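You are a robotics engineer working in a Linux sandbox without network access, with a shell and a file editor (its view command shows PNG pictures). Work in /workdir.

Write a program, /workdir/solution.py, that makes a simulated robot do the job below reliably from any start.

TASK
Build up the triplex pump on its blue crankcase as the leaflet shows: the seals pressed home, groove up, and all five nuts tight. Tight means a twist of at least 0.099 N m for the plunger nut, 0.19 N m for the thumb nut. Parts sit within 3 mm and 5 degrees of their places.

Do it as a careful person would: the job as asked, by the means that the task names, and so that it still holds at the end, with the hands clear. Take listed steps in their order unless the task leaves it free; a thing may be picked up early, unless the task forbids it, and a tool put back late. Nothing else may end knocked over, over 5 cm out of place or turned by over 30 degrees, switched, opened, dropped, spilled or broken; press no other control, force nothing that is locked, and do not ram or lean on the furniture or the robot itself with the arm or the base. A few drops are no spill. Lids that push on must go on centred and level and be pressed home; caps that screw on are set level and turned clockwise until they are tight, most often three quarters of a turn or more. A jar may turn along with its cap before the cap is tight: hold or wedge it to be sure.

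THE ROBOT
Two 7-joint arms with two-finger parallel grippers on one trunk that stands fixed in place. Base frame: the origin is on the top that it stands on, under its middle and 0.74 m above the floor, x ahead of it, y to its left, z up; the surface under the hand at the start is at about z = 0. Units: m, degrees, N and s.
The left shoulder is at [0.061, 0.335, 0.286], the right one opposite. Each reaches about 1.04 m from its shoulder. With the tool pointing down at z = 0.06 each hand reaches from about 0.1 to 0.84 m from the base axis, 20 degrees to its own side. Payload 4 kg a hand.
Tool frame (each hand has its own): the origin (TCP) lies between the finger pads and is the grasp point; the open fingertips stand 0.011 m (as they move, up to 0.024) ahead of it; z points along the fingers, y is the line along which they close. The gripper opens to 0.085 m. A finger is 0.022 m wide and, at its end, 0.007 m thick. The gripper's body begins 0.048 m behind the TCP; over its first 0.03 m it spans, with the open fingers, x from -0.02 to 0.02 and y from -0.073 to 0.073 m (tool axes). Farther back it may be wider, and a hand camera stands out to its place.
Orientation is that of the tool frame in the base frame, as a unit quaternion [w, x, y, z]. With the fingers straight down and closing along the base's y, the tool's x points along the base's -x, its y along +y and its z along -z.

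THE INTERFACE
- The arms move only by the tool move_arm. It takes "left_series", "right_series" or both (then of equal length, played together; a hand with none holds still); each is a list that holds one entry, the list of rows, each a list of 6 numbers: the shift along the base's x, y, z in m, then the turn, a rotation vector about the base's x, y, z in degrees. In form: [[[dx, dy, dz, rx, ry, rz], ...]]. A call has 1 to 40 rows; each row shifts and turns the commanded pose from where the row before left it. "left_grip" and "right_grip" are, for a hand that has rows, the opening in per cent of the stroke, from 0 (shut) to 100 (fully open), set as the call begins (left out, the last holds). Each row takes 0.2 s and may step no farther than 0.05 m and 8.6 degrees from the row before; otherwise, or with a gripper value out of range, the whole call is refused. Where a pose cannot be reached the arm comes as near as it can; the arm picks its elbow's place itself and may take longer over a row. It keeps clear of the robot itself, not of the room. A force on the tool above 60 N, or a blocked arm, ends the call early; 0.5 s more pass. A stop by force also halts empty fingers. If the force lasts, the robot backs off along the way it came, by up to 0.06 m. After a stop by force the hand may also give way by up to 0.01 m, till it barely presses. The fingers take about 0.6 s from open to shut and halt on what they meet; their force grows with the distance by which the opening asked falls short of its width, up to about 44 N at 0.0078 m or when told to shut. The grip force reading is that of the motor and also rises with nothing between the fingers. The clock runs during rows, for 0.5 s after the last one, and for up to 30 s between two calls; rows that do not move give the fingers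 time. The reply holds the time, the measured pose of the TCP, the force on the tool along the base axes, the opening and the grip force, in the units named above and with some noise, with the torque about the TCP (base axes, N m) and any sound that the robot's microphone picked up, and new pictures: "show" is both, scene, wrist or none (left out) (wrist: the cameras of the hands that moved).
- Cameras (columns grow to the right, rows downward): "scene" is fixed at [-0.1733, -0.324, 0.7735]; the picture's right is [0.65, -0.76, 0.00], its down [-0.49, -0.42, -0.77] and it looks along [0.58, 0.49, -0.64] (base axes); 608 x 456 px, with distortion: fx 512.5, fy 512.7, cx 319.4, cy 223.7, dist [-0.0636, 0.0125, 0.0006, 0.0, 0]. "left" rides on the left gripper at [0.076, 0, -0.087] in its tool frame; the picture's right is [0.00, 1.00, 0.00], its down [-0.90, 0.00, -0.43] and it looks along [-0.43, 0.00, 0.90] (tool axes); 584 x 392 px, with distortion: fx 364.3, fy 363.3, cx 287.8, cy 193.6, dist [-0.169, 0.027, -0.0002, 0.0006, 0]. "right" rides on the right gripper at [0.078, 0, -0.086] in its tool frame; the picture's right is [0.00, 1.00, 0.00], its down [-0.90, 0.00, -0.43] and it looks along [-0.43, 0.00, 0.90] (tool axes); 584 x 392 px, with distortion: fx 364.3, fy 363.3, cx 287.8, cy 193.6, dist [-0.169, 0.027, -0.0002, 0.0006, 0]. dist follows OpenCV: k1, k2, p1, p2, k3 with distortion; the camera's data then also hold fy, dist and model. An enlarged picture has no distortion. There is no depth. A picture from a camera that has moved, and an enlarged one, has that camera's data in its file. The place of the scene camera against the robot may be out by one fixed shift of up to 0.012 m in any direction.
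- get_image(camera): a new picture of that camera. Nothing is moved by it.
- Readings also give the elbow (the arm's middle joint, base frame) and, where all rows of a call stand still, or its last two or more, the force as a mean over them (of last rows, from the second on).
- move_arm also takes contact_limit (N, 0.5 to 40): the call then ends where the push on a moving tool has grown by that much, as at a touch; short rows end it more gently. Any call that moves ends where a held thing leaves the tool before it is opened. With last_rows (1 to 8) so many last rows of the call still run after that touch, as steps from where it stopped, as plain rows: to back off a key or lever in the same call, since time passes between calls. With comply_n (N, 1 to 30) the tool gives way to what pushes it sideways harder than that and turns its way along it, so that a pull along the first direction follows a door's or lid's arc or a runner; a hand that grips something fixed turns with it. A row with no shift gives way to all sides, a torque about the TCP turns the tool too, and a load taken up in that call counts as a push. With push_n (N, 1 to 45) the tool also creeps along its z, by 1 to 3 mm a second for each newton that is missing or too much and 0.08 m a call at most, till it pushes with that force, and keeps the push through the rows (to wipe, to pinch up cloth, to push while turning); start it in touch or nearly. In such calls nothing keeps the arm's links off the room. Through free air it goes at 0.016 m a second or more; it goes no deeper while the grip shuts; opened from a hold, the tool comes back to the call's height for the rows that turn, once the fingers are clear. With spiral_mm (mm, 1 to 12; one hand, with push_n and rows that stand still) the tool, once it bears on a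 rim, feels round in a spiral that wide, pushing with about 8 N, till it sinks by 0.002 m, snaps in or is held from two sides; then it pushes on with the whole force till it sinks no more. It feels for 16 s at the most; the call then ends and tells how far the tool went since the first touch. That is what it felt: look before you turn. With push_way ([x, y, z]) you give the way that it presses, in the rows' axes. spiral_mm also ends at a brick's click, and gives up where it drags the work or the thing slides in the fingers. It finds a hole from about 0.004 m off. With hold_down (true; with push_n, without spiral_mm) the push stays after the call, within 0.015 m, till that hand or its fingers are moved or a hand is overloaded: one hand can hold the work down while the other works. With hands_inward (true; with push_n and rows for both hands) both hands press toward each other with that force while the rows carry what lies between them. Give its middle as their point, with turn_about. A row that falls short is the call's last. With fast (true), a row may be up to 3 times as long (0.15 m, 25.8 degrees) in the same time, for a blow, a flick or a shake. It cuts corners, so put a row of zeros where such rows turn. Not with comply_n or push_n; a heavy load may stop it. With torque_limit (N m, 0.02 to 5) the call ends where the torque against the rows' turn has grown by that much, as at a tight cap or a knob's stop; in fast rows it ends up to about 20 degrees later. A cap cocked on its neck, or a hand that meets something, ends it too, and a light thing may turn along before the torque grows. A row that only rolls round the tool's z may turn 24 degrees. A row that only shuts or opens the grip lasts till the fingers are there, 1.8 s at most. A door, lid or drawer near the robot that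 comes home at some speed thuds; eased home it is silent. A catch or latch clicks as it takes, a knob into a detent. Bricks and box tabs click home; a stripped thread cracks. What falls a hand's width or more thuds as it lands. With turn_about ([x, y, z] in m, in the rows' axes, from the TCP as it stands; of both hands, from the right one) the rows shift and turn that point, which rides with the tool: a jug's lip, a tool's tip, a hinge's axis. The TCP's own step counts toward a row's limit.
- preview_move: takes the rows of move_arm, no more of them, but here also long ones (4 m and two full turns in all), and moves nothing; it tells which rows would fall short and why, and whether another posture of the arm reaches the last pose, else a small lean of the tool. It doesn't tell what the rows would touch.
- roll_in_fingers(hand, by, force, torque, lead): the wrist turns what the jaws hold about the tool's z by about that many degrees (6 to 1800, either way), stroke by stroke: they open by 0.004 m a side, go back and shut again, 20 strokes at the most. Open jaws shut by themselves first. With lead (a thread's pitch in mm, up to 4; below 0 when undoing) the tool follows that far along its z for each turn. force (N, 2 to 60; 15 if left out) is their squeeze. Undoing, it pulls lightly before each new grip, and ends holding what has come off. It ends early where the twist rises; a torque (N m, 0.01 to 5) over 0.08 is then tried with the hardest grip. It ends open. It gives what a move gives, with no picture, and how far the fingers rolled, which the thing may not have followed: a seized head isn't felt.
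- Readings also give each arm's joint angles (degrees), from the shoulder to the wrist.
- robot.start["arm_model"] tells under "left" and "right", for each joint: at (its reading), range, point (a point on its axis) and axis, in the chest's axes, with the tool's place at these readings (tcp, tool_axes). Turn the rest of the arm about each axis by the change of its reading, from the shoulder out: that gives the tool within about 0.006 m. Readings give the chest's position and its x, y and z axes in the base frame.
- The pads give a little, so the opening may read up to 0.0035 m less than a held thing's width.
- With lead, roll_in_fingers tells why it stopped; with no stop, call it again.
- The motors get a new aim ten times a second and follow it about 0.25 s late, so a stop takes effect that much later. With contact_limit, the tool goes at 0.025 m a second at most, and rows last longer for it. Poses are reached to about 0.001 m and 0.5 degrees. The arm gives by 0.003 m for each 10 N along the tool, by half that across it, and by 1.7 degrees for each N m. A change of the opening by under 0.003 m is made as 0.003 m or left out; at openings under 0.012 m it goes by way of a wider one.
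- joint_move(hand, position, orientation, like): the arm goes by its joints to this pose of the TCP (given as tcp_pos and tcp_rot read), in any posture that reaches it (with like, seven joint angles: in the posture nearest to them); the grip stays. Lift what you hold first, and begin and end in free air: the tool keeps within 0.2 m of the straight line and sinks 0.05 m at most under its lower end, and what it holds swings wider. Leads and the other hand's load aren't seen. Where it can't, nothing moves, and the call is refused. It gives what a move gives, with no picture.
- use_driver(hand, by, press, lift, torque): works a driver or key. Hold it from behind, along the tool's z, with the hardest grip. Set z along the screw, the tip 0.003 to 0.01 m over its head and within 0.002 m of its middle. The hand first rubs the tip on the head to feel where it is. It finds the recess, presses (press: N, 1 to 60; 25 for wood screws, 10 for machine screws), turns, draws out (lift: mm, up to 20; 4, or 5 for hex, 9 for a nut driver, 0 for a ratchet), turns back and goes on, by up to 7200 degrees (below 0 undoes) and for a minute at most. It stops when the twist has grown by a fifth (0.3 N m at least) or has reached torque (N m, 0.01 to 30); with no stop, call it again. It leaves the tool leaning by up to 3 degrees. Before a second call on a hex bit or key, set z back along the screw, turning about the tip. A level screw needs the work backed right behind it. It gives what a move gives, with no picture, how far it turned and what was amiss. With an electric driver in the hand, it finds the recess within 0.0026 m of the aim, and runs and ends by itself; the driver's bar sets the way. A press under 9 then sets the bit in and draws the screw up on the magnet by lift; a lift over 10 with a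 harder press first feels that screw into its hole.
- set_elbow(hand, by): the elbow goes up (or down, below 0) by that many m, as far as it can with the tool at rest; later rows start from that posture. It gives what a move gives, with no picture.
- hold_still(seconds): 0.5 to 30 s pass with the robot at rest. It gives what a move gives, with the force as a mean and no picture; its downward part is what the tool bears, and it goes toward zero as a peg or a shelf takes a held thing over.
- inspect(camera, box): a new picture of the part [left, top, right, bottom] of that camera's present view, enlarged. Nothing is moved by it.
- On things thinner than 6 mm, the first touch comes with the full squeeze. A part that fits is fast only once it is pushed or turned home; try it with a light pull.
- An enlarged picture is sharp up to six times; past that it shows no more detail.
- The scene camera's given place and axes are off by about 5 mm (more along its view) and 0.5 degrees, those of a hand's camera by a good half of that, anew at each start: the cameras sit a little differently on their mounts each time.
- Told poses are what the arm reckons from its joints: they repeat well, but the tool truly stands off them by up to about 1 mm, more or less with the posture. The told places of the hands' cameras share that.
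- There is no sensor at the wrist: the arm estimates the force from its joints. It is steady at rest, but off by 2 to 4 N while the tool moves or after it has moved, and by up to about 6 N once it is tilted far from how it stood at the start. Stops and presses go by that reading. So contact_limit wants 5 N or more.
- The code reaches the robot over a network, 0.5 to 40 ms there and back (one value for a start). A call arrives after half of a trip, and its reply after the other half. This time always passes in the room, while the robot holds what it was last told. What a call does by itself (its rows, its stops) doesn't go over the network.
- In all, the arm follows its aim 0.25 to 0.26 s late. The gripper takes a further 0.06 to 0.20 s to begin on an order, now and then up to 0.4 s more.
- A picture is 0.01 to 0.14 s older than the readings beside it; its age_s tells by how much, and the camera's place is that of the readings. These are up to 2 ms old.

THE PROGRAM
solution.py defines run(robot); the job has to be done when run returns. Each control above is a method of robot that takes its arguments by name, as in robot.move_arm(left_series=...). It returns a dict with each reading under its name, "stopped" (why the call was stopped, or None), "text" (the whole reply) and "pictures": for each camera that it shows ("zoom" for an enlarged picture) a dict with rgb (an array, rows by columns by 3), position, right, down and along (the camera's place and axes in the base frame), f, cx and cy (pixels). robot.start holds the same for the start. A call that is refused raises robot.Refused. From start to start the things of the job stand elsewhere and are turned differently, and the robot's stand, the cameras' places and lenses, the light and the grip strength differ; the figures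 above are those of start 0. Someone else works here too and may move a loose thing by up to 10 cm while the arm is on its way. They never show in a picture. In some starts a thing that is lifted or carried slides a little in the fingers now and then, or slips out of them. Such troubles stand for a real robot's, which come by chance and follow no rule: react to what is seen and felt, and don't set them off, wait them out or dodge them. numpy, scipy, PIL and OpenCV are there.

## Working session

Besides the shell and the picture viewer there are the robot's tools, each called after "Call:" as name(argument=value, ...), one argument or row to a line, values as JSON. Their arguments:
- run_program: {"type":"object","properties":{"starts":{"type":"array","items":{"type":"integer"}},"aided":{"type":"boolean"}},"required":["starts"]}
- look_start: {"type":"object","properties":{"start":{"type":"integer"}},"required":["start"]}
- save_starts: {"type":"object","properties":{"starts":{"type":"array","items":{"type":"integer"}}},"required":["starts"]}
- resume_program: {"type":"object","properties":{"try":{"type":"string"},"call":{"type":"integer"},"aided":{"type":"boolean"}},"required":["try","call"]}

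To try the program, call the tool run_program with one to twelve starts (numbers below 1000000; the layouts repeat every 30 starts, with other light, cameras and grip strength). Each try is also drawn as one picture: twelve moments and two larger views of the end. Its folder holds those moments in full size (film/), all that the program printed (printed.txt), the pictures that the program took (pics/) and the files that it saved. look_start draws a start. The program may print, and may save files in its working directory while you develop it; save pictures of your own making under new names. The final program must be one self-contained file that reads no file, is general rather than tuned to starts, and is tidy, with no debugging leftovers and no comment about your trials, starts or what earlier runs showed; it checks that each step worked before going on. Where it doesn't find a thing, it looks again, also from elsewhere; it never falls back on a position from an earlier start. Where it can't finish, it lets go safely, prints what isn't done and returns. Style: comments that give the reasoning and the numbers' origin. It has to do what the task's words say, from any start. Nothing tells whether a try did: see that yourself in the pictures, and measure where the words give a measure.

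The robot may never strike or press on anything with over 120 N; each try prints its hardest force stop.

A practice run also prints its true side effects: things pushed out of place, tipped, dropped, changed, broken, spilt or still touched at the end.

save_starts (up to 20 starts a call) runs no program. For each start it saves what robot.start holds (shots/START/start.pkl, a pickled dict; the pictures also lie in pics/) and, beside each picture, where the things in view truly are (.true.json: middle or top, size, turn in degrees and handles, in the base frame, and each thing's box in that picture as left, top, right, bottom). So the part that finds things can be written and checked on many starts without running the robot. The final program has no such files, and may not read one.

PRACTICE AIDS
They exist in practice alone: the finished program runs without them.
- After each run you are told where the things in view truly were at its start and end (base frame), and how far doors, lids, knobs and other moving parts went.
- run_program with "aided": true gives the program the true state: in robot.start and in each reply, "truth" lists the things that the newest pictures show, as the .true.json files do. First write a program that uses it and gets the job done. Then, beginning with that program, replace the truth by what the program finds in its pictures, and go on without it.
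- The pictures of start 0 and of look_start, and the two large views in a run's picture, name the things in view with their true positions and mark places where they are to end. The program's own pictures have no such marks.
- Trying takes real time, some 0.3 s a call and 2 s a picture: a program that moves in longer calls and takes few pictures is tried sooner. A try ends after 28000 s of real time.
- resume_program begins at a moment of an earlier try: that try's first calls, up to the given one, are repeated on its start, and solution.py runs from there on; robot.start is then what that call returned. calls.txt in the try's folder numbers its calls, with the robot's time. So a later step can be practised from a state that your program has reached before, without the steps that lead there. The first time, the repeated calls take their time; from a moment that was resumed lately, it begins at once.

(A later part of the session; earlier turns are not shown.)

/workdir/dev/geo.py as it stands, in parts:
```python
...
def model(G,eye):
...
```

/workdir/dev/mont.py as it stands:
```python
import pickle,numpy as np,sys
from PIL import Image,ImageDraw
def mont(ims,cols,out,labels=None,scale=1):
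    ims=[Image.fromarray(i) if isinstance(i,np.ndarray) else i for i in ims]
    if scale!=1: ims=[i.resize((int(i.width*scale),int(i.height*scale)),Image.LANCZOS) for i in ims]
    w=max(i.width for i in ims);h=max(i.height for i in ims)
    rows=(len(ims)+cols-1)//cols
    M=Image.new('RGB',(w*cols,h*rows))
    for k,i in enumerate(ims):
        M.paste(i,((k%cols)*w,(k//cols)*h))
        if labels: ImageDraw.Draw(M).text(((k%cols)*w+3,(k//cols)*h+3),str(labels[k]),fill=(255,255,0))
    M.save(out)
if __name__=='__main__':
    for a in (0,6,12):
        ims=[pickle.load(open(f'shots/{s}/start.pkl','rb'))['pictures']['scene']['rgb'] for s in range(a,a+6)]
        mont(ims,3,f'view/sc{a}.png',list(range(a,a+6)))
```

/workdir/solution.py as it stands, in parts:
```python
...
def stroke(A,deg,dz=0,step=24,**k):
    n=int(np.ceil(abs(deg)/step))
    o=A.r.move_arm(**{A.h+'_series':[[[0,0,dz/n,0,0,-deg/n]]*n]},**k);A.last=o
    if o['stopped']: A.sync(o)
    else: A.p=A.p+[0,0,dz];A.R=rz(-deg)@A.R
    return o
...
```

```bash
cd /workdir; mkdir -p src
cat > src/10_base.py <<'E'
"""Builds up the triplex pump in the leaflet's order: plungers, plunger nuts, brass rings,
seals, manifold, thumb nuts.

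Everything is found with the hand cameras. They are first calibrated on the bolted-down
crankcase; each part is then located just before it is gripped, measured again in the fingers,
led home by touch, and checked on its seat. Lengths are in metres, angles in degrees.
"""
from collections import namedtuple

import cv2
import numpy as np
from scipy.spatial.transform import Rotation

# ---------------------------------------------------------------------------------------------
# The pump. Sizes were measured on the parts with calibrated pictures and by touch.
# Crankcase frame: origin on the bench under the middle rod, x along the row of rods, z up.

DECK_Z = 0.048                    # the grey deck that plungers and rings stand on
DECK_HALF = (0.0895, 0.0256)
PLATE_Z = 0.006                   # the dark plate that is bolted to the bench
PLATE_HALF = (0.121, 0.0627)
ROD_XS, ROD_TOP = (-0.04, 0.0, 0.04), 0.098
STUD_XS, STUD_TOP = (-0.078, 0.078), 0.1225
ROD_RADIUS = 0.0039               # rods and studs are both M8
ROD_END_RADIUS = 0.0029           # the flat inside the chamfer of their ends
BOSS_RADIUS, BOSS_Z = 0.010, 0.058
PITCH = 0.00125

# ---------------------------------------------------------------------------------------------
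# The robot. Link lengths are those of its arm model.

UPPER_ARM, FOREARM, WRIST_TO_TCP = 0.4208, 0.3143, 0.3095
SHOULDERS = {"left": np.array([0.06, 0.33, 0.2858]), "right": np.array([0.06, -0.33, 0.2858])}
STROKE = 0.085
CAMERA_IN_TOOL = np.array([0.077, 0.0, -0.0865])
CAMERA_SLANT = 25.7               # between the camera's axis and the tool's z


class Trouble(Exception):
    """A step did not work out; the message says which and how."""


# ---------------------------------------------------------------------------------------------
# Geometry

def about(axis, degrees):
    """Matrix of a turn about the x, y or z axis."""
    c, s = np.cos(np.radians(degrees)), np.sin(np.radians(degrees))
    i, j = {"x": (1, 2), "y": (2, 0), "z": (0, 1)}[axis]
    matrix = np.eye(3)
    matrix[i, i], matrix[i, j], matrix[j, i], matrix[j, j] = c, -s, s, c
    return matrix


def wrap(degrees, period=360.0):
    return (degrees + period / 2) % period - period / 2


def bearing(vector):
    return float(np.degrees(np.arctan2(vector[1], vector[0])))


def unit(vectors):
    return vectors / np.maximum(np.linalg.norm(vectors, axis=-1, keepdims=True), 1e-12)


def up(height):
    return np.array([0.0, 0.0, height])


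def turn_between(start, end):
    """Rotation vector (degrees, base axes) that leads from one orientation to another."""
    return Rotation.from_matrix(end @ start.T).as_rotvec(degrees=True)


class Pose:
    """A pose of the tool. With no lean it points straight down and its camera looks toward
    `yaw`; a positive lean swings the fingertips that way, about the line the jaws close along."""

    def __init__(self, position, yaw, lean=0.0):
        self.p, self.yaw, self.lean = np.array(position, float), float(yaw), float(lean)
        self.R = about("z", yaw) @ about("y", -lean) @ np.diag([-1.0, 1.0, -1.0])

    def moved(self, shift):
        return Pose(self.p + shift, self.yaw, self.lean)

    def at_height(self, z):
        return self.moved(up(z - self.p[2]))

    def backed(self, distance):
        return self.moved(-distance * self.R[:, 2])

    @staticmethod
    def viewing(point, yaw, lean, distance):
        """The pose whose camera has `point` in the middle of its picture."""
        pose = Pose(point, yaw, lean)
        sight = about("y", -CAMERA_SLANT)[:, 2]
        return pose.moved(-pose.R @ (CAMERA_IN_TOOL + distance * sight))


class Frame:
    """Where an upright thing stands: the middle of its foot, and its turn."""

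    def __init__(self, position, yaw=0.0):
        self.p, self.yaw = np.array(position, float), float(yaw)
        self.R = about("z", yaw)

    def to_base(self, points):
        return np.asarray(points, float) @ self.R.T + self.p

    def from_base(self, points):
        return (np.asarray(points, float) - self.p) @ self.R


def posture(side, pose):
    """Joint angles for a pose with the elbow straight up, or None if the arm is too short."""
    wrist = pose.p - WRIST_TO_TCP * pose.R[:, 2] - SHOULDERS[side]
    cosine = (wrist @ wrist - UPPER_ARM ** 2 - FOREARM ** 2) / (2 * UPPER_ARM * FOREARM)
    if abs(cosine) > 1:
        return None
    elbow = np.arccos(cosine)
    shoulder = (np.arctan2(np.hypot(wrist[0], wrist[1]), wrist[2])
                - np.arctan2(FOREARM * np.sin(elbow), UPPER_ARM + FOREARM * cosine))
    forearm = about("z", bearing(wrist)) @ about("y", np.degrees(shoulder + elbow))
    rest = forearm.T @ pose.R @ np.diag([-1.0, -1.0, 1.0])
    mirror = 1 if side == "left" else -1
    return np.array([-mirror * bearing(wrist), np.degrees(shoulder), 0.0, np.degrees(elbow),
                     mirror * bearing(rest[:, 2]), np.degrees(np.arccos(np.clip(rest[2, 2], -1, 1))),
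                     mirror * bearing([-rest[2, 0], rest[2, 1]])])


def in_reach(side, pose):
    """Whether all joints keep a margin to their ends. The margins are widest where the arm
    would otherwise be near stretched or would begin to swing its elbow to spare the wrist."""
    q = posture(side, pose)
    return (q is not None and abs(q[0]) < 160 and 22 < q[3] < 142.5 and abs(q[4]) < 110
            and 8 < q[5] < 113 and abs(q[6]) < 140)

E
cat > src/20_view.py <<'E'

# ---------------------------------------------------------------------------------------------
# Pictures

class View:
    """A picture and its camera. `mount` corrects the camera's told place: a shift and a small
    rotation vector (radians), both in the camera's own axes."""

    def __init__(self, picture, mount=np.zeros(6)):
        self.rgb = picture["rgb"]
        self.size = np.array(self.rgb.shape[1::-1])
        self.focal = np.array([picture["f"], picture.get("fy", picture["f"])])
        self.centre = np.array([picture["cx"], picture["cy"]])
        self.dist = np.array(picture.get("dist", np.zeros(5)), float)
        self.told_eye = np.array(picture["position"], float)
        self.told_axes = np.column_stack([picture["right"], picture["down"], picture["along"]])
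        self.set_mount(mount)
        # The square root evens out edge contrast between shadow and highlight.
        self.soft = cv2.GaussianBlur(np.sqrt(self.rgb.astype(np.float32) * 255), (0, 0), 0.8)

    def set_mount(self, mount):
        self.eye = self.told_eye + self.told_axes @ mount[:3]
        self.axes = self.told_axes @ Rotation.from_rotvec(mount[3:]).as_matrix()

    def project(self, points):
        local = (np.asarray(points, float) - self.eye) @ self.axes
        depth = np.maximum(local[..., 2], 1e-4)
        x, y = local[..., 0] / depth, local[..., 1] / depth
        k1, k2, p1, p2, _ = self.dist
        r2 = np.minimum(x * x + y * y, 2.0)       # the lens model folds back far outside the picture
        gain = 1 + k1 * r2 + k2 * r2 * r2
        bent = np.stack([x * gain + 2 * p1 * x * y + p2 * (r2 + 2 * x * x),
                         y * gain + p1 * (r2 + 2 * y * y) + 2 * p2 * x * y], axis=-1)
        return bent * self.focal + self.centre

    def on_plane(self, pixels, z):
        """The points at height z that these pixels look at."""
        flat = (np.asarray(pixels, float).reshape(-1, 1, 2) - self.centre) / self.focal
        flat = cv2.undistortPoints(flat, np.eye(3), self.dist).reshape(-1, 2)
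        rays = np.column_stack([flat, np.ones(len(flat))]) @ self.axes.T
        return self.eye + rays * ((z - self.eye[2]) / np.minimum(rays[:, 2:], -1e-3))

    def inside(self, pixels, margin=0):
        return np.all((pixels >= margin) & (pixels <= self.size - 1 - margin), axis=-1)

    def scale(self, point):
        """Pixels per metre at a point."""
        return self.focal[0] / max((np.asarray(point) - self.eye) @ self.axes[:, 2], 1e-3)

    def box_around(self, point, radius):
        """The picture-shaped box that holds a ball, or None if the ball is out of view."""
        pixel = self.project(point)
        if not self.inside(pixel):
            return None
        half = np.clip(radius * self.scale(point) / self.size[1], 1 / 12, 0.5) * self.size
        middle = np.clip(pixel, half, self.size - half)
        return [int(round(v)) for v in (*(middle - half), *(middle + half))]


def sample(image, pixels):
    """Values of an image at pixels (any shape by 2); 0 outside."""
    flat = np.asarray(pixels, np.float32).reshape(-1, 2)
    padded = np.pad(flat, ((0, -len(flat) % 1024), (0, 0))).reshape(-1, 1024, 2)
    values = cv2.remap(image, padded[..., 0], padded[..., 1], cv2.INTER_LINEAR)
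    return values.reshape(-1, *image.shape[2:])[:len(flat)].reshape(pixels.shape[:-1] + image.shape[2:])

E
cat > src/30_case.py <<'E'

# ---------------------------------------------------------------------------------------------
# Finding the crankcase

def blueness(rgb):
    r, g, b = cv2.GaussianBlur(rgb.astype(np.float32), (0, 0), 0.8).transpose(2, 0, 1) + 4
    return np.clip(((b - np.maximum(r, g)) / b - 0.15) / 0.15, 0, 1)


def rough_crankcase(views):
    """Place of the crankcase to a centimetre or so, and a score from 0 to 1. Its blue flanks are
    the only blue bands 0.17 m long: those in the leaflet's drawings are half as long."""
    step, best = 0.004, (0.0, None)
    xs, ys = np.arange(0.0, 0.9, step), np.arange(-0.8, 0.8, step)
    grid = np.stack(np.broadcast_arrays(xs[:, None], ys[None, :], 0.035), axis=-1)
    offsets = np.stack(np.meshgrid(*[np.arange(-32, 33) * step] * 2, indexing="ij"), axis=-1)
    for view in views:
        blue = sample(blueness(view.rgb), view.project(grid))
        for yaw in range(0, 180, 3):
            along, across = np.abs(offsets @ about("z", yaw)[:2, :2]).transpose(2, 0, 1)
            body = (along < 0.09) & (across < 0.045)
            around = (along < 0.115) & (across < 0.07) & ~body
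            score = cv2.filter2D(blue, -1, ((body * 1.0 - around) / body.sum()).astype(np.float32))
            i, j = np.unravel_index(score.argmax(), score.shape)
            if score[i, j] > best[0]:
                best = (float(score[i, j]), Frame([xs[i], ys[j], 0.0], yaw))
    return best[1], best[0]

E
cat > build.sh <<'E'
#!/bin/bash
cd /workdir; cat src/[0-9]*.py > sol.py; cat sol.py $1 > solution.py; python3 -c "import ast;ast.parse(open('solution.py').read())"
E
chmod +x build.sh; ./build.sh; cat > dev/t1.py <<'E'
import sys;sys.path[:0]=['.','dev']
from sol import *
import pickle,json,time
np.set_printoptions(precision=3,suppress=True)
U=[]
for s in range(30):
    st=pickle.load(open(f'shots/{s}/start.pkl','rb'));t=time.time()
    R={c:rough_crankcase([View(p)]) for c,p in st['pictures'].items()}
    T={}
    for c in ('scene','left','right'):
        for t_ in json.load(open(f'shots/{s}/pics/000_{c}.true.json'))['things']: T[(t_['name'],tuple(t_['centre']))]=t_
    l=[t for t in T.values() if t['name']=='leaflet']
    exp=None
    if l: exp=Frame(l[0]['centre'],l[0]['yaw']).to_base([0,-.269,0])[:2]
    print(s,' | '.join(f"{c[0]} {f.p[:2] if f else None} {f.yaw if f else ''} {sc:.2f}" for c,(f,sc) in R.items()),exp,l and l[0]['yaw']%180)
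    f=max(R.values(),key=lambda r:r[1])[0];f=Frame(f.p,wrap(f.yaw-90,180)+90)
    U+=[f.from_base(t['centre'])[:2] for t in T.values() if t['name'].split()[0] in('ceramic','brass','plunger','thumb','pump')]
U=np.array(U);print(U.min(0),U.max(0),np.percentile(U,[2,98],axis=0))
E
python3 dev/t1.py
```

```text
0 s [0.328 0.172] 69.0 0.27 | r [0.36  0.164] 87.0 0.25 | l [0.36  0.172] 93.0 0.19 [0.36 0.17] 90.0
1 s [0.328 0.284] 66.0 0.23 | r [0.364 0.264] 93.0 0.25 | l [0.36  0.268] 93.0 0.20 None []
2 s [0.308 0.256] 90.0 0.24 | r [0.316 0.26 ] 87.0 0.27 | l [0.34  0.268] 114.0 0.12 None []
3 s [0.368 0.236] 90.0 0.25 | r [0.364 0.212] 87.0 0.25 | l [0.36 0.24] 96.0 0.21 None []
4 s [ 0.384 -0.292] 153.0 0.33 | r [ 0.42  -0.276] 135.0 0.20 | l [ 0.42 -0.26] 135.0 0.27 [ 0.417 -0.262] 135.0
5 s [0.336 0.148] 102.0 0.30 | r [0.392 0.164] 66.0 0.18 | l [0.36  0.172] 93.0 0.23 None []
6 s [0.34 0.22] 90.0 0.36 | r [0.36  0.156] 93.0 0.28 | l [0.36  0.172] 87.0 0.26 None []
7 s [0.352 0.172] 87.0 0.24 | r [0.364 0.164] 87.0 0.29 | l [0.364 0.168] 87.0 0.25 None []
8 s [ 0.436 -0.196] 132.0 0.26 | r [ 0.42  -0.196] 135.0 0.27 | l [0.544 0.208] 135.0 0.15 [ 0.417 -0.191] 135.0
9 s [0.324 0.168] 108.0 0.27 | r [0.364 0.16 ] 87.0 0.24 | l [0.388 0.16 ] 66.0 0.08 None []
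10 s [0.352 0.22 ] 87.0 0.20 | r [0.36  0.216] 87.0 0.26 | l [0.356 0.228] 87.0 0.22 [0.36 0.22] 90.0
11 s [0.368 0.2  ] 90.0 0.25 | r [0.364 0.164] 87.0 0.24 | l [0.364 0.18 ] 87.0 0.25 [0.352 0.156] 91.0
12 s [ 0.4   -0.232] 150.0 0.33 | r [ 0.412 -0.196] 135.0 0.19 | l [ 0.424 -0.184] 135.0 0.16 [ 0.417 -0.195] 134.0
13 s [0.332 0.232] 69.0 0.24 | r [0.364 0.22 ] 87.0 0.23 | l [0.36  0.224] 87.0 0.24 [0.36 0.22] 90.0
14 s [0.34  0.172] 105.0 0.33 | r [0.36  0.156] 87.0 0.29 | l [0.364 0.176] 93.0 0.23 [0.361 0.211] 89.0
15 s [0.32  0.164] 108.0 0.32 | r [0.36  0.164] 87.0 0.27 | l [0.392 0.176] 111.0 0.11 [0.36 0.17] 90.0
16 s [ 0.336 -0.232] 153.0 0.25 | r [ 0.356 -0.2  ] 135.0 0.25 | l [ 0.356 -0.192] 135.0 0.11 [ 0.362 -0.215] 135.0
17 s [ 0.424 -0.216] 135.0 0.26 | r [ 0.412 -0.204] 135.0 0.27 | l [ 0.416 -0.188] 135.0 0.15 [ 0.417 -0.191] 135.0
18 s [0.296 0.208] 90.0 0.26 | r [0.316 0.216] 87.0 0.26 | l [0.34  0.224] 114.0 0.17 [0.31 0.22] 90.0
19 s [0.352 0.224] 90.0 0.25 | r [0.392 0.212] 66.0 0.16 | l [0.352 0.24 ] 45.0 0.09 [0.35  0.239] 90.0
20 s [ 0.484 -0.26 ] 135.0 0.24 | r [ 0.472 -0.28 ] 135.0 0.31 | l [ 0.484 -0.256] 135.0 0.22 [ 0.494 -0.277] 136.0
21 s [0.36  0.172] 90.0 0.30 | r [0.388 0.16 ] 66.0 0.20 | l [0.816 0.308] 66.0 0.19 [0.36 0.17] 90.0
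22 s [ 0.412 -0.224] 150.0 0.32 | r [ 0.408 -0.212] 135.0 0.18 | l [0.544 0.212] 135.0 0.08 [ 0.417 -0.191] 135.0
23 s [0.352 0.184] 87.0 0.29 | r [0.36  0.168] 87.0 0.27 | l [0.368 0.176] 84.0 0.23 [0.351 0.216] 87.0
24 s [ 0.42  -0.216] 153.0 0.29 | r [ 0.412 -0.204] 135.0 0.25 | l [0.528 0.192] 135.0 0.15 [ 0.412 -0.186] 135.0
25 s [ 0.348 -0.128] 135.0 0.26 | r [ 0.348 -0.116] 135.0 0.26 | l [ 0.352 -0.128] 135.0 0.11 [ 0.363 -0.16 ] 136.0
26 s [0.32  0.216] 108.0 0.29 | r [0.364 0.216] 87.0 0.24 | l [0.356 0.224] 87.0 0.21 [0.353 0.31 ] 92.0
27 s [ 0.412 -0.196] 135.0 0.24 | r [ 0.412 -0.188] 135.0 0.25 | l [ 0.42  -0.192] 135.0 0.14 [ 0.417 -0.191] 135.0
28 s [ 0.432 -0.208] 135.0 0.29 | r [ 0.396 -0.228] 135.0 0.28 | l [ 0.42  -0.184] 135.0 0.27 [ 0.417 -0.191] 135.0
29 s [ 0.412 -0.208] 138.0 0.29 | r [ 0.416 -0.2  ] 135.0 0.27 | l [0.572 0.164] 135.0 0.14 [ 0.43  -0.211] 135.0
[-0.394 -0.319] [0.389 0.308] [[-0.328 -0.203]
 [ 0.334  0.236]]
```

```bash
cd /workdir; python3 - <<'E'
s=open('src/30_case.py').read()
a=s.index("def rough_crankcase")
s=s[:a]+'''def rough_crankcase(views):
    """Best guess at the crankcase, and its score from 0 to 1. From above it shows two blue bands
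    0.17 m long beside the deck; those in the leaflet's drawings are half as long. A slanting
    view shows one band only, which puts the guess off by up to 0.04 m."""
    step, best = 0.003, (0.0, None)
    xs, ys = np.arange(0.0, 0.9, step), np.arange(-0.8, 0.8, step)
    grid = np.stack(np.broadcast_arrays(xs[:, None], ys[None, :], 0.04), axis=-1)
    offsets = np.stack(np.meshgrid(*[np.arange(-45, 46) * step] * 2, indexing="ij"), axis=-1)
    for view in views:
        blue = sample(blueness(view.rgb), view.project(grid))
        for yaw in range(0, 180, 3):
            along, across = np.abs(offsets @ about("z", yaw)[:2, :2]).transpose(2, 0, 1)
            bands = (along < 0.088) & (across > 0.027) & (across < 0.041)
            bare = (along < 0.115) & (across < 0.07) & ((along > 0.092) | (across < 0.024))
            score = cv2.filter2D(blue, -1, ((bands - 0.7 * bare) / bands.sum()).astype(np.float32))
            i, j = np.unravel_index(score.argmax(), score.shape)
            if score[i, j] > best[0]:
                best = (float(score[i, j]), Frame([xs[i], ys[j], 0.0], yaw))
    return best[1], best[0]

'''
open('src/30_case.py','w').write(s)
E
./build.sh; time python3 dev/t1.py | cut -c1-110
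```

```text
0 s [0.36  0.166] 90.0 0.43 | r [0.357 0.166] 90.0 0.79 | l [0.36  0.169] 90.0 0.56 [0.36 0.17] 90.0
1 s [0.36  0.277] 90.0 0.41 | r [0.366 0.262] 90.0 0.69 | l [0.36  0.265] 90.0 0.70 None []
2 s [0.315 0.256] 90.0 0.47 | r [0.312 0.265] 90.0 0.78 | l [0.378 0.265] 90.0 0.38 None []
3 s [0.372 0.235] 90.0 0.46 | r [0.36  0.214] 90.0 0.78 | l [0.357 0.265] 90.0 0.55 None []
4 s [ 0.414 -0.266] 135.0 0.41 | r [ 0.423 -0.269] 135.0 0.34 | l [ 0.42  -0.263] 132.0 0.60 [ 0.417 -0.262] 1
5 s [0.366 0.145] 90.0 0.42 | r [0.36  0.169] 90.0 0.47 | l [0.36  0.169] 90.0 0.74 None []
6 s [0.285 0.121] 111.0 0.32 | r [0.36 0.16] 90.0 0.82 | l [0.36  0.169] 90.0 0.86 None []
7 s [0.357 0.172] 90.0 0.53 | r [0.363 0.169] 90.0 0.78 | l [0.363 0.169] 90.0 0.80 None []
8 s [ 0.441 -0.197] 135.0 0.45 | r [ 0.42  -0.188] 135.0 0.62 | l [0.591 0.223] 120.0 0.30 [ 0.417 -0.191] 135
9 s [0.363 0.163] 90.0 0.44 | r [0.36  0.163] 90.0 0.69 | l [0.363 0.172] 90.0 0.26 None []
10 s [0.351 0.22 ] 90.0 0.64 | r [0.357 0.217] 90.0 0.79 | l [0.36  0.229] 90.0 0.65 [0.36 0.22] 90.0
11 s [0.372 0.205] 93.0 0.43 | r [0.363 0.166] 90.0 0.77 | l [0.363 0.184] 90.0 0.67 [0.352 0.156] 91.0
12 s [ 0.429 -0.209] 135.0 0.43 | r [ 0.417 -0.197] 132.0 0.47 | l [ 0.423 -0.188] 132.0 0.39 [ 0.417 -0.195] 
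13 s [0.366 0.235] 90.0 0.42 | r [0.36 0.22] 90.0 0.74 | l [0.363 0.226] 90.0 0.70 [0.36 0.22] 90.0
14 s [0.378 0.172] 90.0 0.37 | r [0.357 0.157] 90.0 0.78 | l [0.363 0.172] 90.0 0.75 [0.361 0.211] 89.0
15 s [0.357 0.16 ] 90.0 0.39 | r [0.357 0.166] 90.0 0.79 | l [0.363 0.175] 90.0 0.36 [0.36 0.17] 90.0
16 s [ 0.363 -0.209] 135.0 0.39 | r [ 0.36  -0.197] 135.0 0.55 | l [ 0.36  -0.197] 132.0 0.27 [ 0.362 -0.215] 
17 s [ 0.435 -0.209] 135.0 0.40 | r [ 0.426 -0.197] 135.0 0.47 | l [ 0.414 -0.188] 138.0 0.43 [ 0.417 -0.191] 
18 s [0.303 0.205] 90.0 0.45 | r [0.312 0.217] 90.0 0.77 | l [0.378 0.226] 90.0 0.45 [0.31 0.22] 90.0
19 s [0.36  0.226] 90.0 0.51 | r [0.36  0.214] 90.0 0.44 | l [0.426 0.238] 90.0 0.24 [0.35  0.239] 90.0
20 s [ 0.486 -0.257] 135.0 0.63 | r [ 0.483 -0.266] 135.0 0.50 | l [ 0.483 -0.26 ] 135.0 0.62 [ 0.494 -0.277] 
21 s [0.363 0.172] 90.0 0.76 | r [0.357 0.166] 90.0 0.47 | l [0.429 0.169] 90.0 0.45 [0.36 0.17] 90.0
22 s [ 0.438 -0.197] 135.0 0.42 | r [ 0.423 -0.203] 135.0 0.26 | l [ 0.45  -0.215] 132.0 0.19 [ 0.417 -0.191] 
23 s [0.354 0.172] 90.0 0.61 | r [0.357 0.169] 90.0 0.87 | l [0.357 0.178] 90.0 0.57 [0.351 0.216] 87.0
24 s [ 0.444 -0.191] 135.0 0.38 | r [ 0.423 -0.197] 135.0 0.41 | l [0.573 0.217] 123.0 0.30 [ 0.412 -0.186] 13
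25 s [ 0.345 -0.122] 135.0 0.58 | r [ 0.348 -0.116] 135.0 0.71 | l [ 0.357 -0.131] 132.0 0.28 [ 0.363 -0.16 ] 
26 s [0.36  0.211] 90.0 0.41 | r [0.36  0.217] 90.0 0.76 | l [0.354 0.229] 90.0 0.55 [0.353 0.31 ] 92.0
27 s [ 0.417 -0.191] 135.0 0.48 | r [ 0.417 -0.185] 135.0 0.55 | l [ 0.417 -0.194] 138.0 0.43 [ 0.417 -0.191] 
28 s [ 0.426 -0.2  ] 135.0 0.61 | r [ 0.423 -0.2  ] 135.0 0.46 | l [ 0.42  -0.188] 132.0 0.63 [ 0.417 -0.191] 
29 s [ 0.426 -0.2  ] 135.0 0.41 | r [ 0.42  -0.194] 135.0 0.56 | l [0.621 0.175] 120.0 0.28 [ 0.43  -0.211] 13
[-0.363 -0.227] [0.399 0.287] [[-0.328 -0.147]
 [ 0.341  0.243]]
real	0m29.432s
user	0m29.313s
sys	0m0.370s
```

```bash
cd /workdir && ls && cat build.sh && cat src/10_base.py
```

```text
build.sh
dev
pics
runs
shots
sol.py
solution.py
src
start0
view
#!/bin/bash
cd /workdir; cat src/[0-9]*.py > sol.py; cat sol.py $1 > solution.py; python3 -c "import ast;ast.parse(open('solution.py').read())"
"""Builds up the triplex pump in the leaflet's order: plungers, plunger nuts, brass rings,
seals, manifold, thumb nuts.

Everything is found with the hand cameras. They are first calibrated on the bolted-down
crankcase; each part is then located just before it is gripped, measured again in the fingers,
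led home by touch, and checked on its seat. Lengths are in metres, angles in degrees.
"""
from collections import namedtuple

import cv2
import numpy as np
from scipy.spatial.transform import Rotation

# ---------------------------------------------------------------------------------------------
# The pump. Sizes were measured on the parts with calibrated pictures and by touch.
# Crankcase frame: origin on the bench under the middle rod, x along the row of rods, z up.

DECK_Z = 0.048                    # the grey deck that plungers and rings stand on
DECK_HALF = (0.0895, 0.0256)
PLATE_Z = 0.006                   # the dark plate that is bolted to the bench
PLATE_HALF = (0.121, 0.0627)
ROD_XS, ROD_TOP = (-0.04, 0.0, 0.04), 0.098
STUD_XS, STUD_TOP = (-0.078, 0.078), 0.1225
ROD_RADIUS = 0.0039               # rods and studs are both M8
ROD_END_RADIUS = 0.0029           # the flat inside the chamfer of their ends
BOSS_RADIUS, BOSS_Z = 0.010, 0.058
PITCH = 0.00125

# ---------------------------------------------------------------------------------------------
# The robot. Link lengths are those of its arm model.

UPPER_ARM, FOREARM, WRIST_TO_TCP = 0.4208, 0.3143, 0.3095
SHOULDERS = {"left": np.array([0.06, 0.33, 0.2858]), "right": np.array([0.06, -0.33, 0.2858])}
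STROKE = 0.085
CAMERA_IN_TOOL = np.array([0.077, 0.0, -0.0865])
CAMERA_SLANT = 25.7               # between the camera's axis and the tool's z


class Trouble(Exception):
    """A step did not work out; the message says which and how."""


# ---------------------------------------------------------------------------------------------
# Geometry

def about(axis, degrees):
    """Matrix of a turn about the x, y or z axis."""
    c, s = np.cos(np.radians(degrees)), np.sin(np.radians(degrees))
    i, j = {"x": (1, 2), "y": (2, 0), "z": (0, 1)}[axis]
    matrix = np.eye(3)
    matrix[i, i], matrix[i, j], matrix[j, i], matrix[j, j] = c, -s, s, c
    return matrix


def wrap(degrees, period=360.0):
    return (degrees + period / 2) % period - period / 2


def bearing(vector):
    return float(np.degrees(np.arctan2(vector[1], vector[0])))


def unit(vectors):
    return vectors / np.maximum(np.linalg.norm(vectors, axis=-1, keepdims=True), 1e-12)


def up(height):
    return np.array([0.0, 0.0, height])


def turn_between(start, end):
    """Rotation vector (degrees, base axes) that leads from one orientation to another."""
    return Rotation.from_matrix(end @ start.T).as_rotvec(degrees=True)


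class Pose:
    """A pose of the tool. With no lean it points straight down and its camera looks toward
    `yaw`; a positive lean swings the fingertips that way, about the line the jaws close along."""

    def __init__(self, position, yaw, lean=0.0):
        self.p, self.yaw, self.lean = np.array(position, float), float(yaw), float(lean)
        self.R = about("z", yaw) @ about("y", -lean) @ np.diag([-1.0, 1.0, -1.0])

    def moved(self, shift):
        return Pose(self.p + shift, self.yaw, self.lean)

    def at_height(self, z):
        return self.moved(up(z - self.p[2]))

    def backed(self, distance):
        return self.moved(-distance * self.R[:, 2])

    @staticmethod
    def viewing(point, yaw, lean, distance):
        """The pose whose camera has `point` in the middle of its picture."""
        pose = Pose(point, yaw, lean)
        sight = about("y", -CAMERA_SLANT)[:, 2]
        return pose.moved(-pose.R @ (CAMERA_IN_TOOL + distance * sight))


class Frame:
    """Where an upright thing stands: the middle of its foot, and its turn."""

    def __init__(self, position, yaw=0.0):
        self.p, self.yaw = np.array(position, float), float(yaw)
        self.R = about("z", yaw)

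    def to_base(self, points):
        return np.asarray(points, float) @ self.R.T + self.p

    def from_base(self, points):
        return (np.asarray(points, float) - self.p) @ self.R


def posture(side, pose):
    """Joint angles for a pose with the elbow straight up, or None if the arm is too short."""
    wrist = pose.p - WRIST_TO_TCP * pose.R[:, 2] - SHOULDERS[side]
    cosine = (wrist @ wrist - UPPER_ARM ** 2 - FOREARM ** 2) / (2 * UPPER_ARM * FOREARM)
    if abs(cosine) > 1:
        return None
    elbow = np.arccos(cosine)
    shoulder = (np.arctan2(np.hypot(wrist[0], wrist[1]), wrist[2])
                - np.arctan2(FOREARM * np.sin(elbow), UPPER_ARM + FOREARM * cosine))
    forearm = about("z", bearing(wrist)) @ about("y", np.degrees(shoulder + elbow))
    rest = forearm.T @ pose.R @ np.diag([-1.0, -1.0, 1.0])
    mirror = 1 if side == "left" else -1
    return np.array([-mirror * bearing(wrist), np.degrees(shoulder), 0.0, np.degrees(elbow),
                     mirror * bearing(rest[:, 2]), np.degrees(np.arccos(np.clip(rest[2, 2], -1, 1))),
                     mirror * bearing([-rest[2, 0], rest[2, 1]])])


def in_reach(side, pose):
    """Whether all joints keep a margin to their ends. The margins are widest where the arm
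    would otherwise be near stretched or would begin to swing its elbow to spare the wrist."""
    q = posture(side, pose)
    return (q is not None and abs(q[0]) < 160 and 22 < q[3] < 142.5 and abs(q[4]) < 110
            and 8 < q[5] < 113 and abs(q[6]) < 140)
```

```bash
cd /workdir && cat src/20_view.py src/30_case.py && cat dev/geo.py
```

```text
# ---------------------------------------------------------------------------------------------
# Pictures

class View:
    """A picture and its camera. `mount` corrects the camera's told place: a shift and a small
    rotation vector (radians), both in the camera's own axes."""

    def __init__(self, picture, mount=np.zeros(6)):
        self.rgb = picture["rgb"]
        self.size = np.array(self.rgb.shape[1::-1])
        self.focal = np.array([picture["f"], picture.get("fy", picture["f"])])
        self.centre = np.array([picture["cx"], picture["cy"]])
        self.dist = np.array(picture.get("dist", np.zeros(5)), float)
        self.told_eye = np.array(picture["position"], float)
        self.told_axes = np.column_stack([picture["right"], picture["down"], picture["along"]])
        self.set_mount(mount)
        # The square root evens out edge contrast between shadow and highlight.
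        self.soft = cv2.GaussianBlur(np.sqrt(self.rgb.astype(np.float32) * 255), (0, 0), 0.8)

    def set_mount(self, mount):
        self.eye = self.told_eye + self.told_axes @ mount[:3]
        self.axes = self.told_axes @ Rotation.from_rotvec(mount[3:]).as_matrix()

    def project(self, points):
        local = (np.asarray(points, float) - self.eye) @ self.axes
        depth = np.maximum(local[..., 2], 1e-4)
        x, y = local[..., 0] / depth, local[..., 1] / depth
        k1, k2, p1, p2, _ = self.dist
        r2 = np.minimum(x * x + y * y, 2.0)       # the lens model folds back far outside the picture
        gain = 1 + k1 * r2 + k2 * r2 * r2
        bent = np.stack([x * gain + 2 * p1 * x * y + p2 * (r2 + 2 * x * x),
                         y * gain + p1 * (r2 + 2 * y * y) + 2 * p2 * x * y], axis=-1)
        return bent * self.focal + self.centre

    def on_plane(self, pixels, z):
        """The points at height z that these pixels look at."""
        flat = (np.asarray(pixels, float).reshape(-1, 1, 2) - self.centre) / self.focal
        flat = cv2.undistortPoints(flat, np.eye(3), self.dist).reshape(-1, 2)
        rays = np.column_stack([flat, np.ones(len(flat))]) @ self.axes.T
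        return self.eye + rays * ((z - self.eye[2]) / np.minimum(rays[:, 2:], -1e-3))

    def inside(self, pixels, margin=0):
        return np.all((pixels >= margin) & (pixels <= self.size - 1 - margin), axis=-1)

    def scale(self, point):
        """Pixels per metre at a point."""
        return self.focal[0] / max((np.asarray(point) - self.eye) @ self.axes[:, 2], 1e-3)

    def box_around(self, point, radius):
        """The picture-shaped box that holds a ball, or None if the ball is out of view."""
        pixel = self.project(point)
        if not self.inside(pixel):
            return None
        half = np.clip(radius * self.scale(point) / self.size[1], 1 / 12, 0.5) * self.size
        middle = np.clip(pixel, half, self.size - half)
        return [int(round(v)) for v in (*(middle - half), *(middle + half))]


def sample(image, pixels):
    """Values of an image at pixels (any shape by 2); 0 outside."""
    flat = np.asarray(pixels, np.float32).reshape(-1, 2)
    padded = np.pad(flat, ((0, -len(flat) % 1024), (0, 0))).reshape(-1, 1024, 2)
    values = cv2.remap(image, padded[..., 0], padded[..., 1], cv2.INTER_LINEAR)
    return values.reshape(-1, *image.shape[2:])[:len(flat)].reshape(pixels.shape[:-1] + image.shape[2:])


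# ---------------------------------------------------------------------------------------------
# Finding the crankcase

def blueness(rgb):
    r, g, b = cv2.GaussianBlur(rgb.astype(np.float32), (0, 0), 0.8).transpose(2, 0, 1) + 4
    return np.clip(((b - np.maximum(r, g)) / b - 0.15) / 0.15, 0, 1)


def rough_crankcase(views):
    """Best guess at the crankcase, and its score from 0 to 1. From above it shows two blue bands
    0.17 m long beside the deck; those in the leaflet's drawings are half as long. A slanting
    view shows one band only, which puts the guess off by up to 0.04 m."""
    step, best = 0.003, (0.0, None)
    xs, ys = np.arange(0.0, 0.9, step), np.arange(-0.8, 0.8, step)
    grid = np.stack(np.broadcast_arrays(xs[:, None], ys[None, :], 0.04), axis=-1)
    offsets = np.stack(np.meshgrid(*[np.arange(-45, 46) * step] * 2, indexing="ij"), axis=-1)
    for view in views:
        blue = sample(blueness(view.rgb), view.project(grid))
        for yaw in range(0, 180, 3):
            along, across = np.abs(offsets @ about("z", yaw)[:2, :2]).transpose(2, 0, 1)
            bands = (along < 0.088) & (across > 0.027) & (across < 0.041)
            bare = (along < 0.115) & (across < 0.07) & ((along > 0.092) | (across < 0.024))
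            score = cv2.filter2D(blue, -1, ((bands - 0.7 * bare) / bands.sum()).astype(np.float32))
            i, j = np.unravel_index(score.argmax(), score.shape)
            if score[i, j] > best[0]:
                best = (float(score[i, j]), Frame([xs[i], ys[j], 0.0], yaw))
    return best[1], best[0]

import sys;sys.path.insert(0,'dev')
from base import *
from mont import *
from scipy.optimize import least_squares
def cam(pic,m):
    R=np.c_[pic['right'],pic['down'],pic['along']]
    R2=R@Rot.from_rotvec(m[3:]).as_matrix()
    q=dict(pic);q['position']=pic['position']+R@m[:3];q['right'],q['down'],q['along']=R2.T
    return q
G0=dict(du=.09,dv=.0257,dz=.05,pu=.1208,pv=.0628,pz=.008,ru=.04,rr=.004,rz=.1,su=.078,sr=.004,sz=.125,br=.01,bz=.06,tr=.003)
def model(G,eye):
    X=[];T=[];N=[]
    def line(a,b,n,name):
        a,b=np.array(a),np.array(b);t=(np.arange(n)+.5)/n
        X.append(a+t[:,None]*(b-a));T.append(np.tile((b-a)/np.linalg.norm(b-a),(n,1)));N.extend([name]*n)
    def circ(u,z,r,n,name):
        a=np.arange(n)*2*np.pi/n
        X.append(np.c_[u+r*np.cos(a),r*np.sin(a),z+0*a]);T.append(np.c_[-np.sin(a),np.cos(a),0*a]);N.extend([name]*n)
    for k,n in(('d',30),('p',30)):
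        u,v,z=G[k+'u'],G[k+'v'],G[k+'z']
        for s in(-1,1):
            line([-u*.95,s*v,z],[u*.95,s*v,z],n,k+'l');line([s*u,-v*.9,z],[s*u,v*.9,z],n//2,k+'s')
    for u,r,z0,z1,nm in [(i*G['ru'],G['rr'],G['dz'],G['rz'],'rod') for i in(-1,0,1)]+[(i*G['su'],G['sr'],G['bz'],G['sz'],'stud') for i in(-1,1)]:
        d=eye[:2]-[u,0];D=np.linalg.norm(d);a=np.arctan2(d[1],d[0]);b=np.arccos(min(1,r/D))
        for s in(-1,1):
            x,y=u+r*np.cos(a+s*b),r*np.sin(a+s*b)
            line([x,y,z0+.002],[x,y,z1-.004],10,nm)
        circ(u,z1,G['tr'],12,nm+'top')
    for i in(-1,1):circ(i*G['su'],G['bz'],G['br'],20,'boss')
    return np.vstack(X),np.vstack(T),np.array(N)
def world(pose,X): return X@rz(pose[3]).T+pose[:3]
def find(img,u,n,rng):
    s=np.arange(-rng-1,rng+1.01,.5);t=np.c_[-n[:,1],n[:,0]]
    pr=0
    for k in(-1.5,0,1.5):
        p=(u[:,None]+k*t[:,None]+s[None,:,None]*n[:,None]).astype(np.float32)
        pr=pr+cv2.remap(img,p[...,0],p[...,1],cv2.INTER_LINEAR,borderMode=cv2.BORDER_REPLICATE)/3
    g=np.linalg.norm(pr[:,2:]-pr[:,:-2],axis=2);s=s[1:-1]
    pk=(g[:,1:-1]>=g[:,:-2])&(g[:,1:-1]>g[:,2:])
    sc=g[:,1:-1]*pk*np.exp(-.5*(s[1:-1]/rng)**2*2)
    i=sc.argmax(1)+1;r=np.arange(len(u));a,b,c=g[r,i-1],g[r,i],g[r,i+1]
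    off=s[i]+.25*(a-c)/np.minimum(a-2*b+c,-1e-6)
    return off,b*(sc.max(1)>0)
def prep(rgb): return cv2.GaussianBlur(np.sqrt(rgb.astype(np.float32)*255),(0,0),.7)
if __name__=='__main__':
    L=[l for r in('006','005') for l in pickle.load(open(f'runs/{r}_start0/log.pkl','rb')) if l['tag']=='cal']
    L=L[:11]+L[19:]
    for l in L:l['img']=prep(l['pic']['rgb'])
    keys=list(G0);x=np.r_[.358,.17,0,-90,np.zeros(12),[G0[k] for k in keys],np.zeros(3*len(L))];x0=x.copy()
    def geom(x,i):
        l=L[i];G=dict(zip(keys,x[16:]));c=cam(l['pic'],x[4:10] if l['hand']=='left' else x[10:16]);pose=x[:4].copy();pose[:3]+=x[16+len(keys)+3*i:][:3]
        X,T,N=model(G,(c['position']-pose[:3])@rz(pose[3]));u=proj(c,world(pose,X));return u,proj(c,world(pose,X+T*1e-4))-u,N
    for it,rng in enumerate((7,7,6,5,4,3,2,2,1.5)):
        M=[]
        for i,l in enumerate(L):
            u,t,N=geom(x,i);n=np.c_[-t[:,1],t[:,0]];n/=np.linalg.norm(n,axis=1)[:,None]
            off,g=find(l['img'],u,n,rng);ok=(g>4)&(u>3).all(1)&(u<[580,388]).all(1)
            M.append((u+off[:,None]*n,n,ok,N))
        def res(x):
            return np.concatenate([((geom(x,i)[0]-M[i][0])*M[i][1]).sum(1)[M[i][2]] for i in range(len(L))])
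        sg=np.r_[.01,.01,.01,3,[.003]*3,[.005]*3,[.003]*3,[.005]*3,[1e-6 if it<5 else .002]*len(keys),[.0003]*(3*len(L))];sg[16+keys.index('ru')]=1e-7;sg[16+keys.index('dz')]=1e-7
        r=res(x);J=np.array([(res(x+np.eye(len(x))[k]*sg[k]*.01)-r)/.01 for k in range(len(x))]).T;d=np.zeros(len(x));c=max(.3,rng/4)
        for k in range(8):
            w=1/(1+((r+J@d)/c)**2)/(3*c)**2
            d=-np.linalg.solve(J.T@(J*w[:,None])+np.eye(len(x)),J.T@(w*r)+(x-x0)/sg)
        x=x+d*sg
        print(rng,np.median(abs(r)).round(2),x[:4],(x[4:16]*1000).round(1))
    print({k:round(float(v)*1000,2) for k,v in zip(keys,x[16:])});print(x[16+len(keys):].reshape(-1,3).T.round(5)*1000)
    ims=[]
    for i in(0,1,3,4):
        u,t,N=geom(x,i);im=cv2.resize(L[i]['pic']['rgb'],None,fx=3,fy=3,interpolation=cv2.INTER_CUBIC)
        for p in u: cv2.circle(im,tuple(np.round(p*3+1).astype(int)),2,(255,0,255),-1)
        ims.append(im[200:900,400:1350])
    mont(ims,2,'view/a.png')
```

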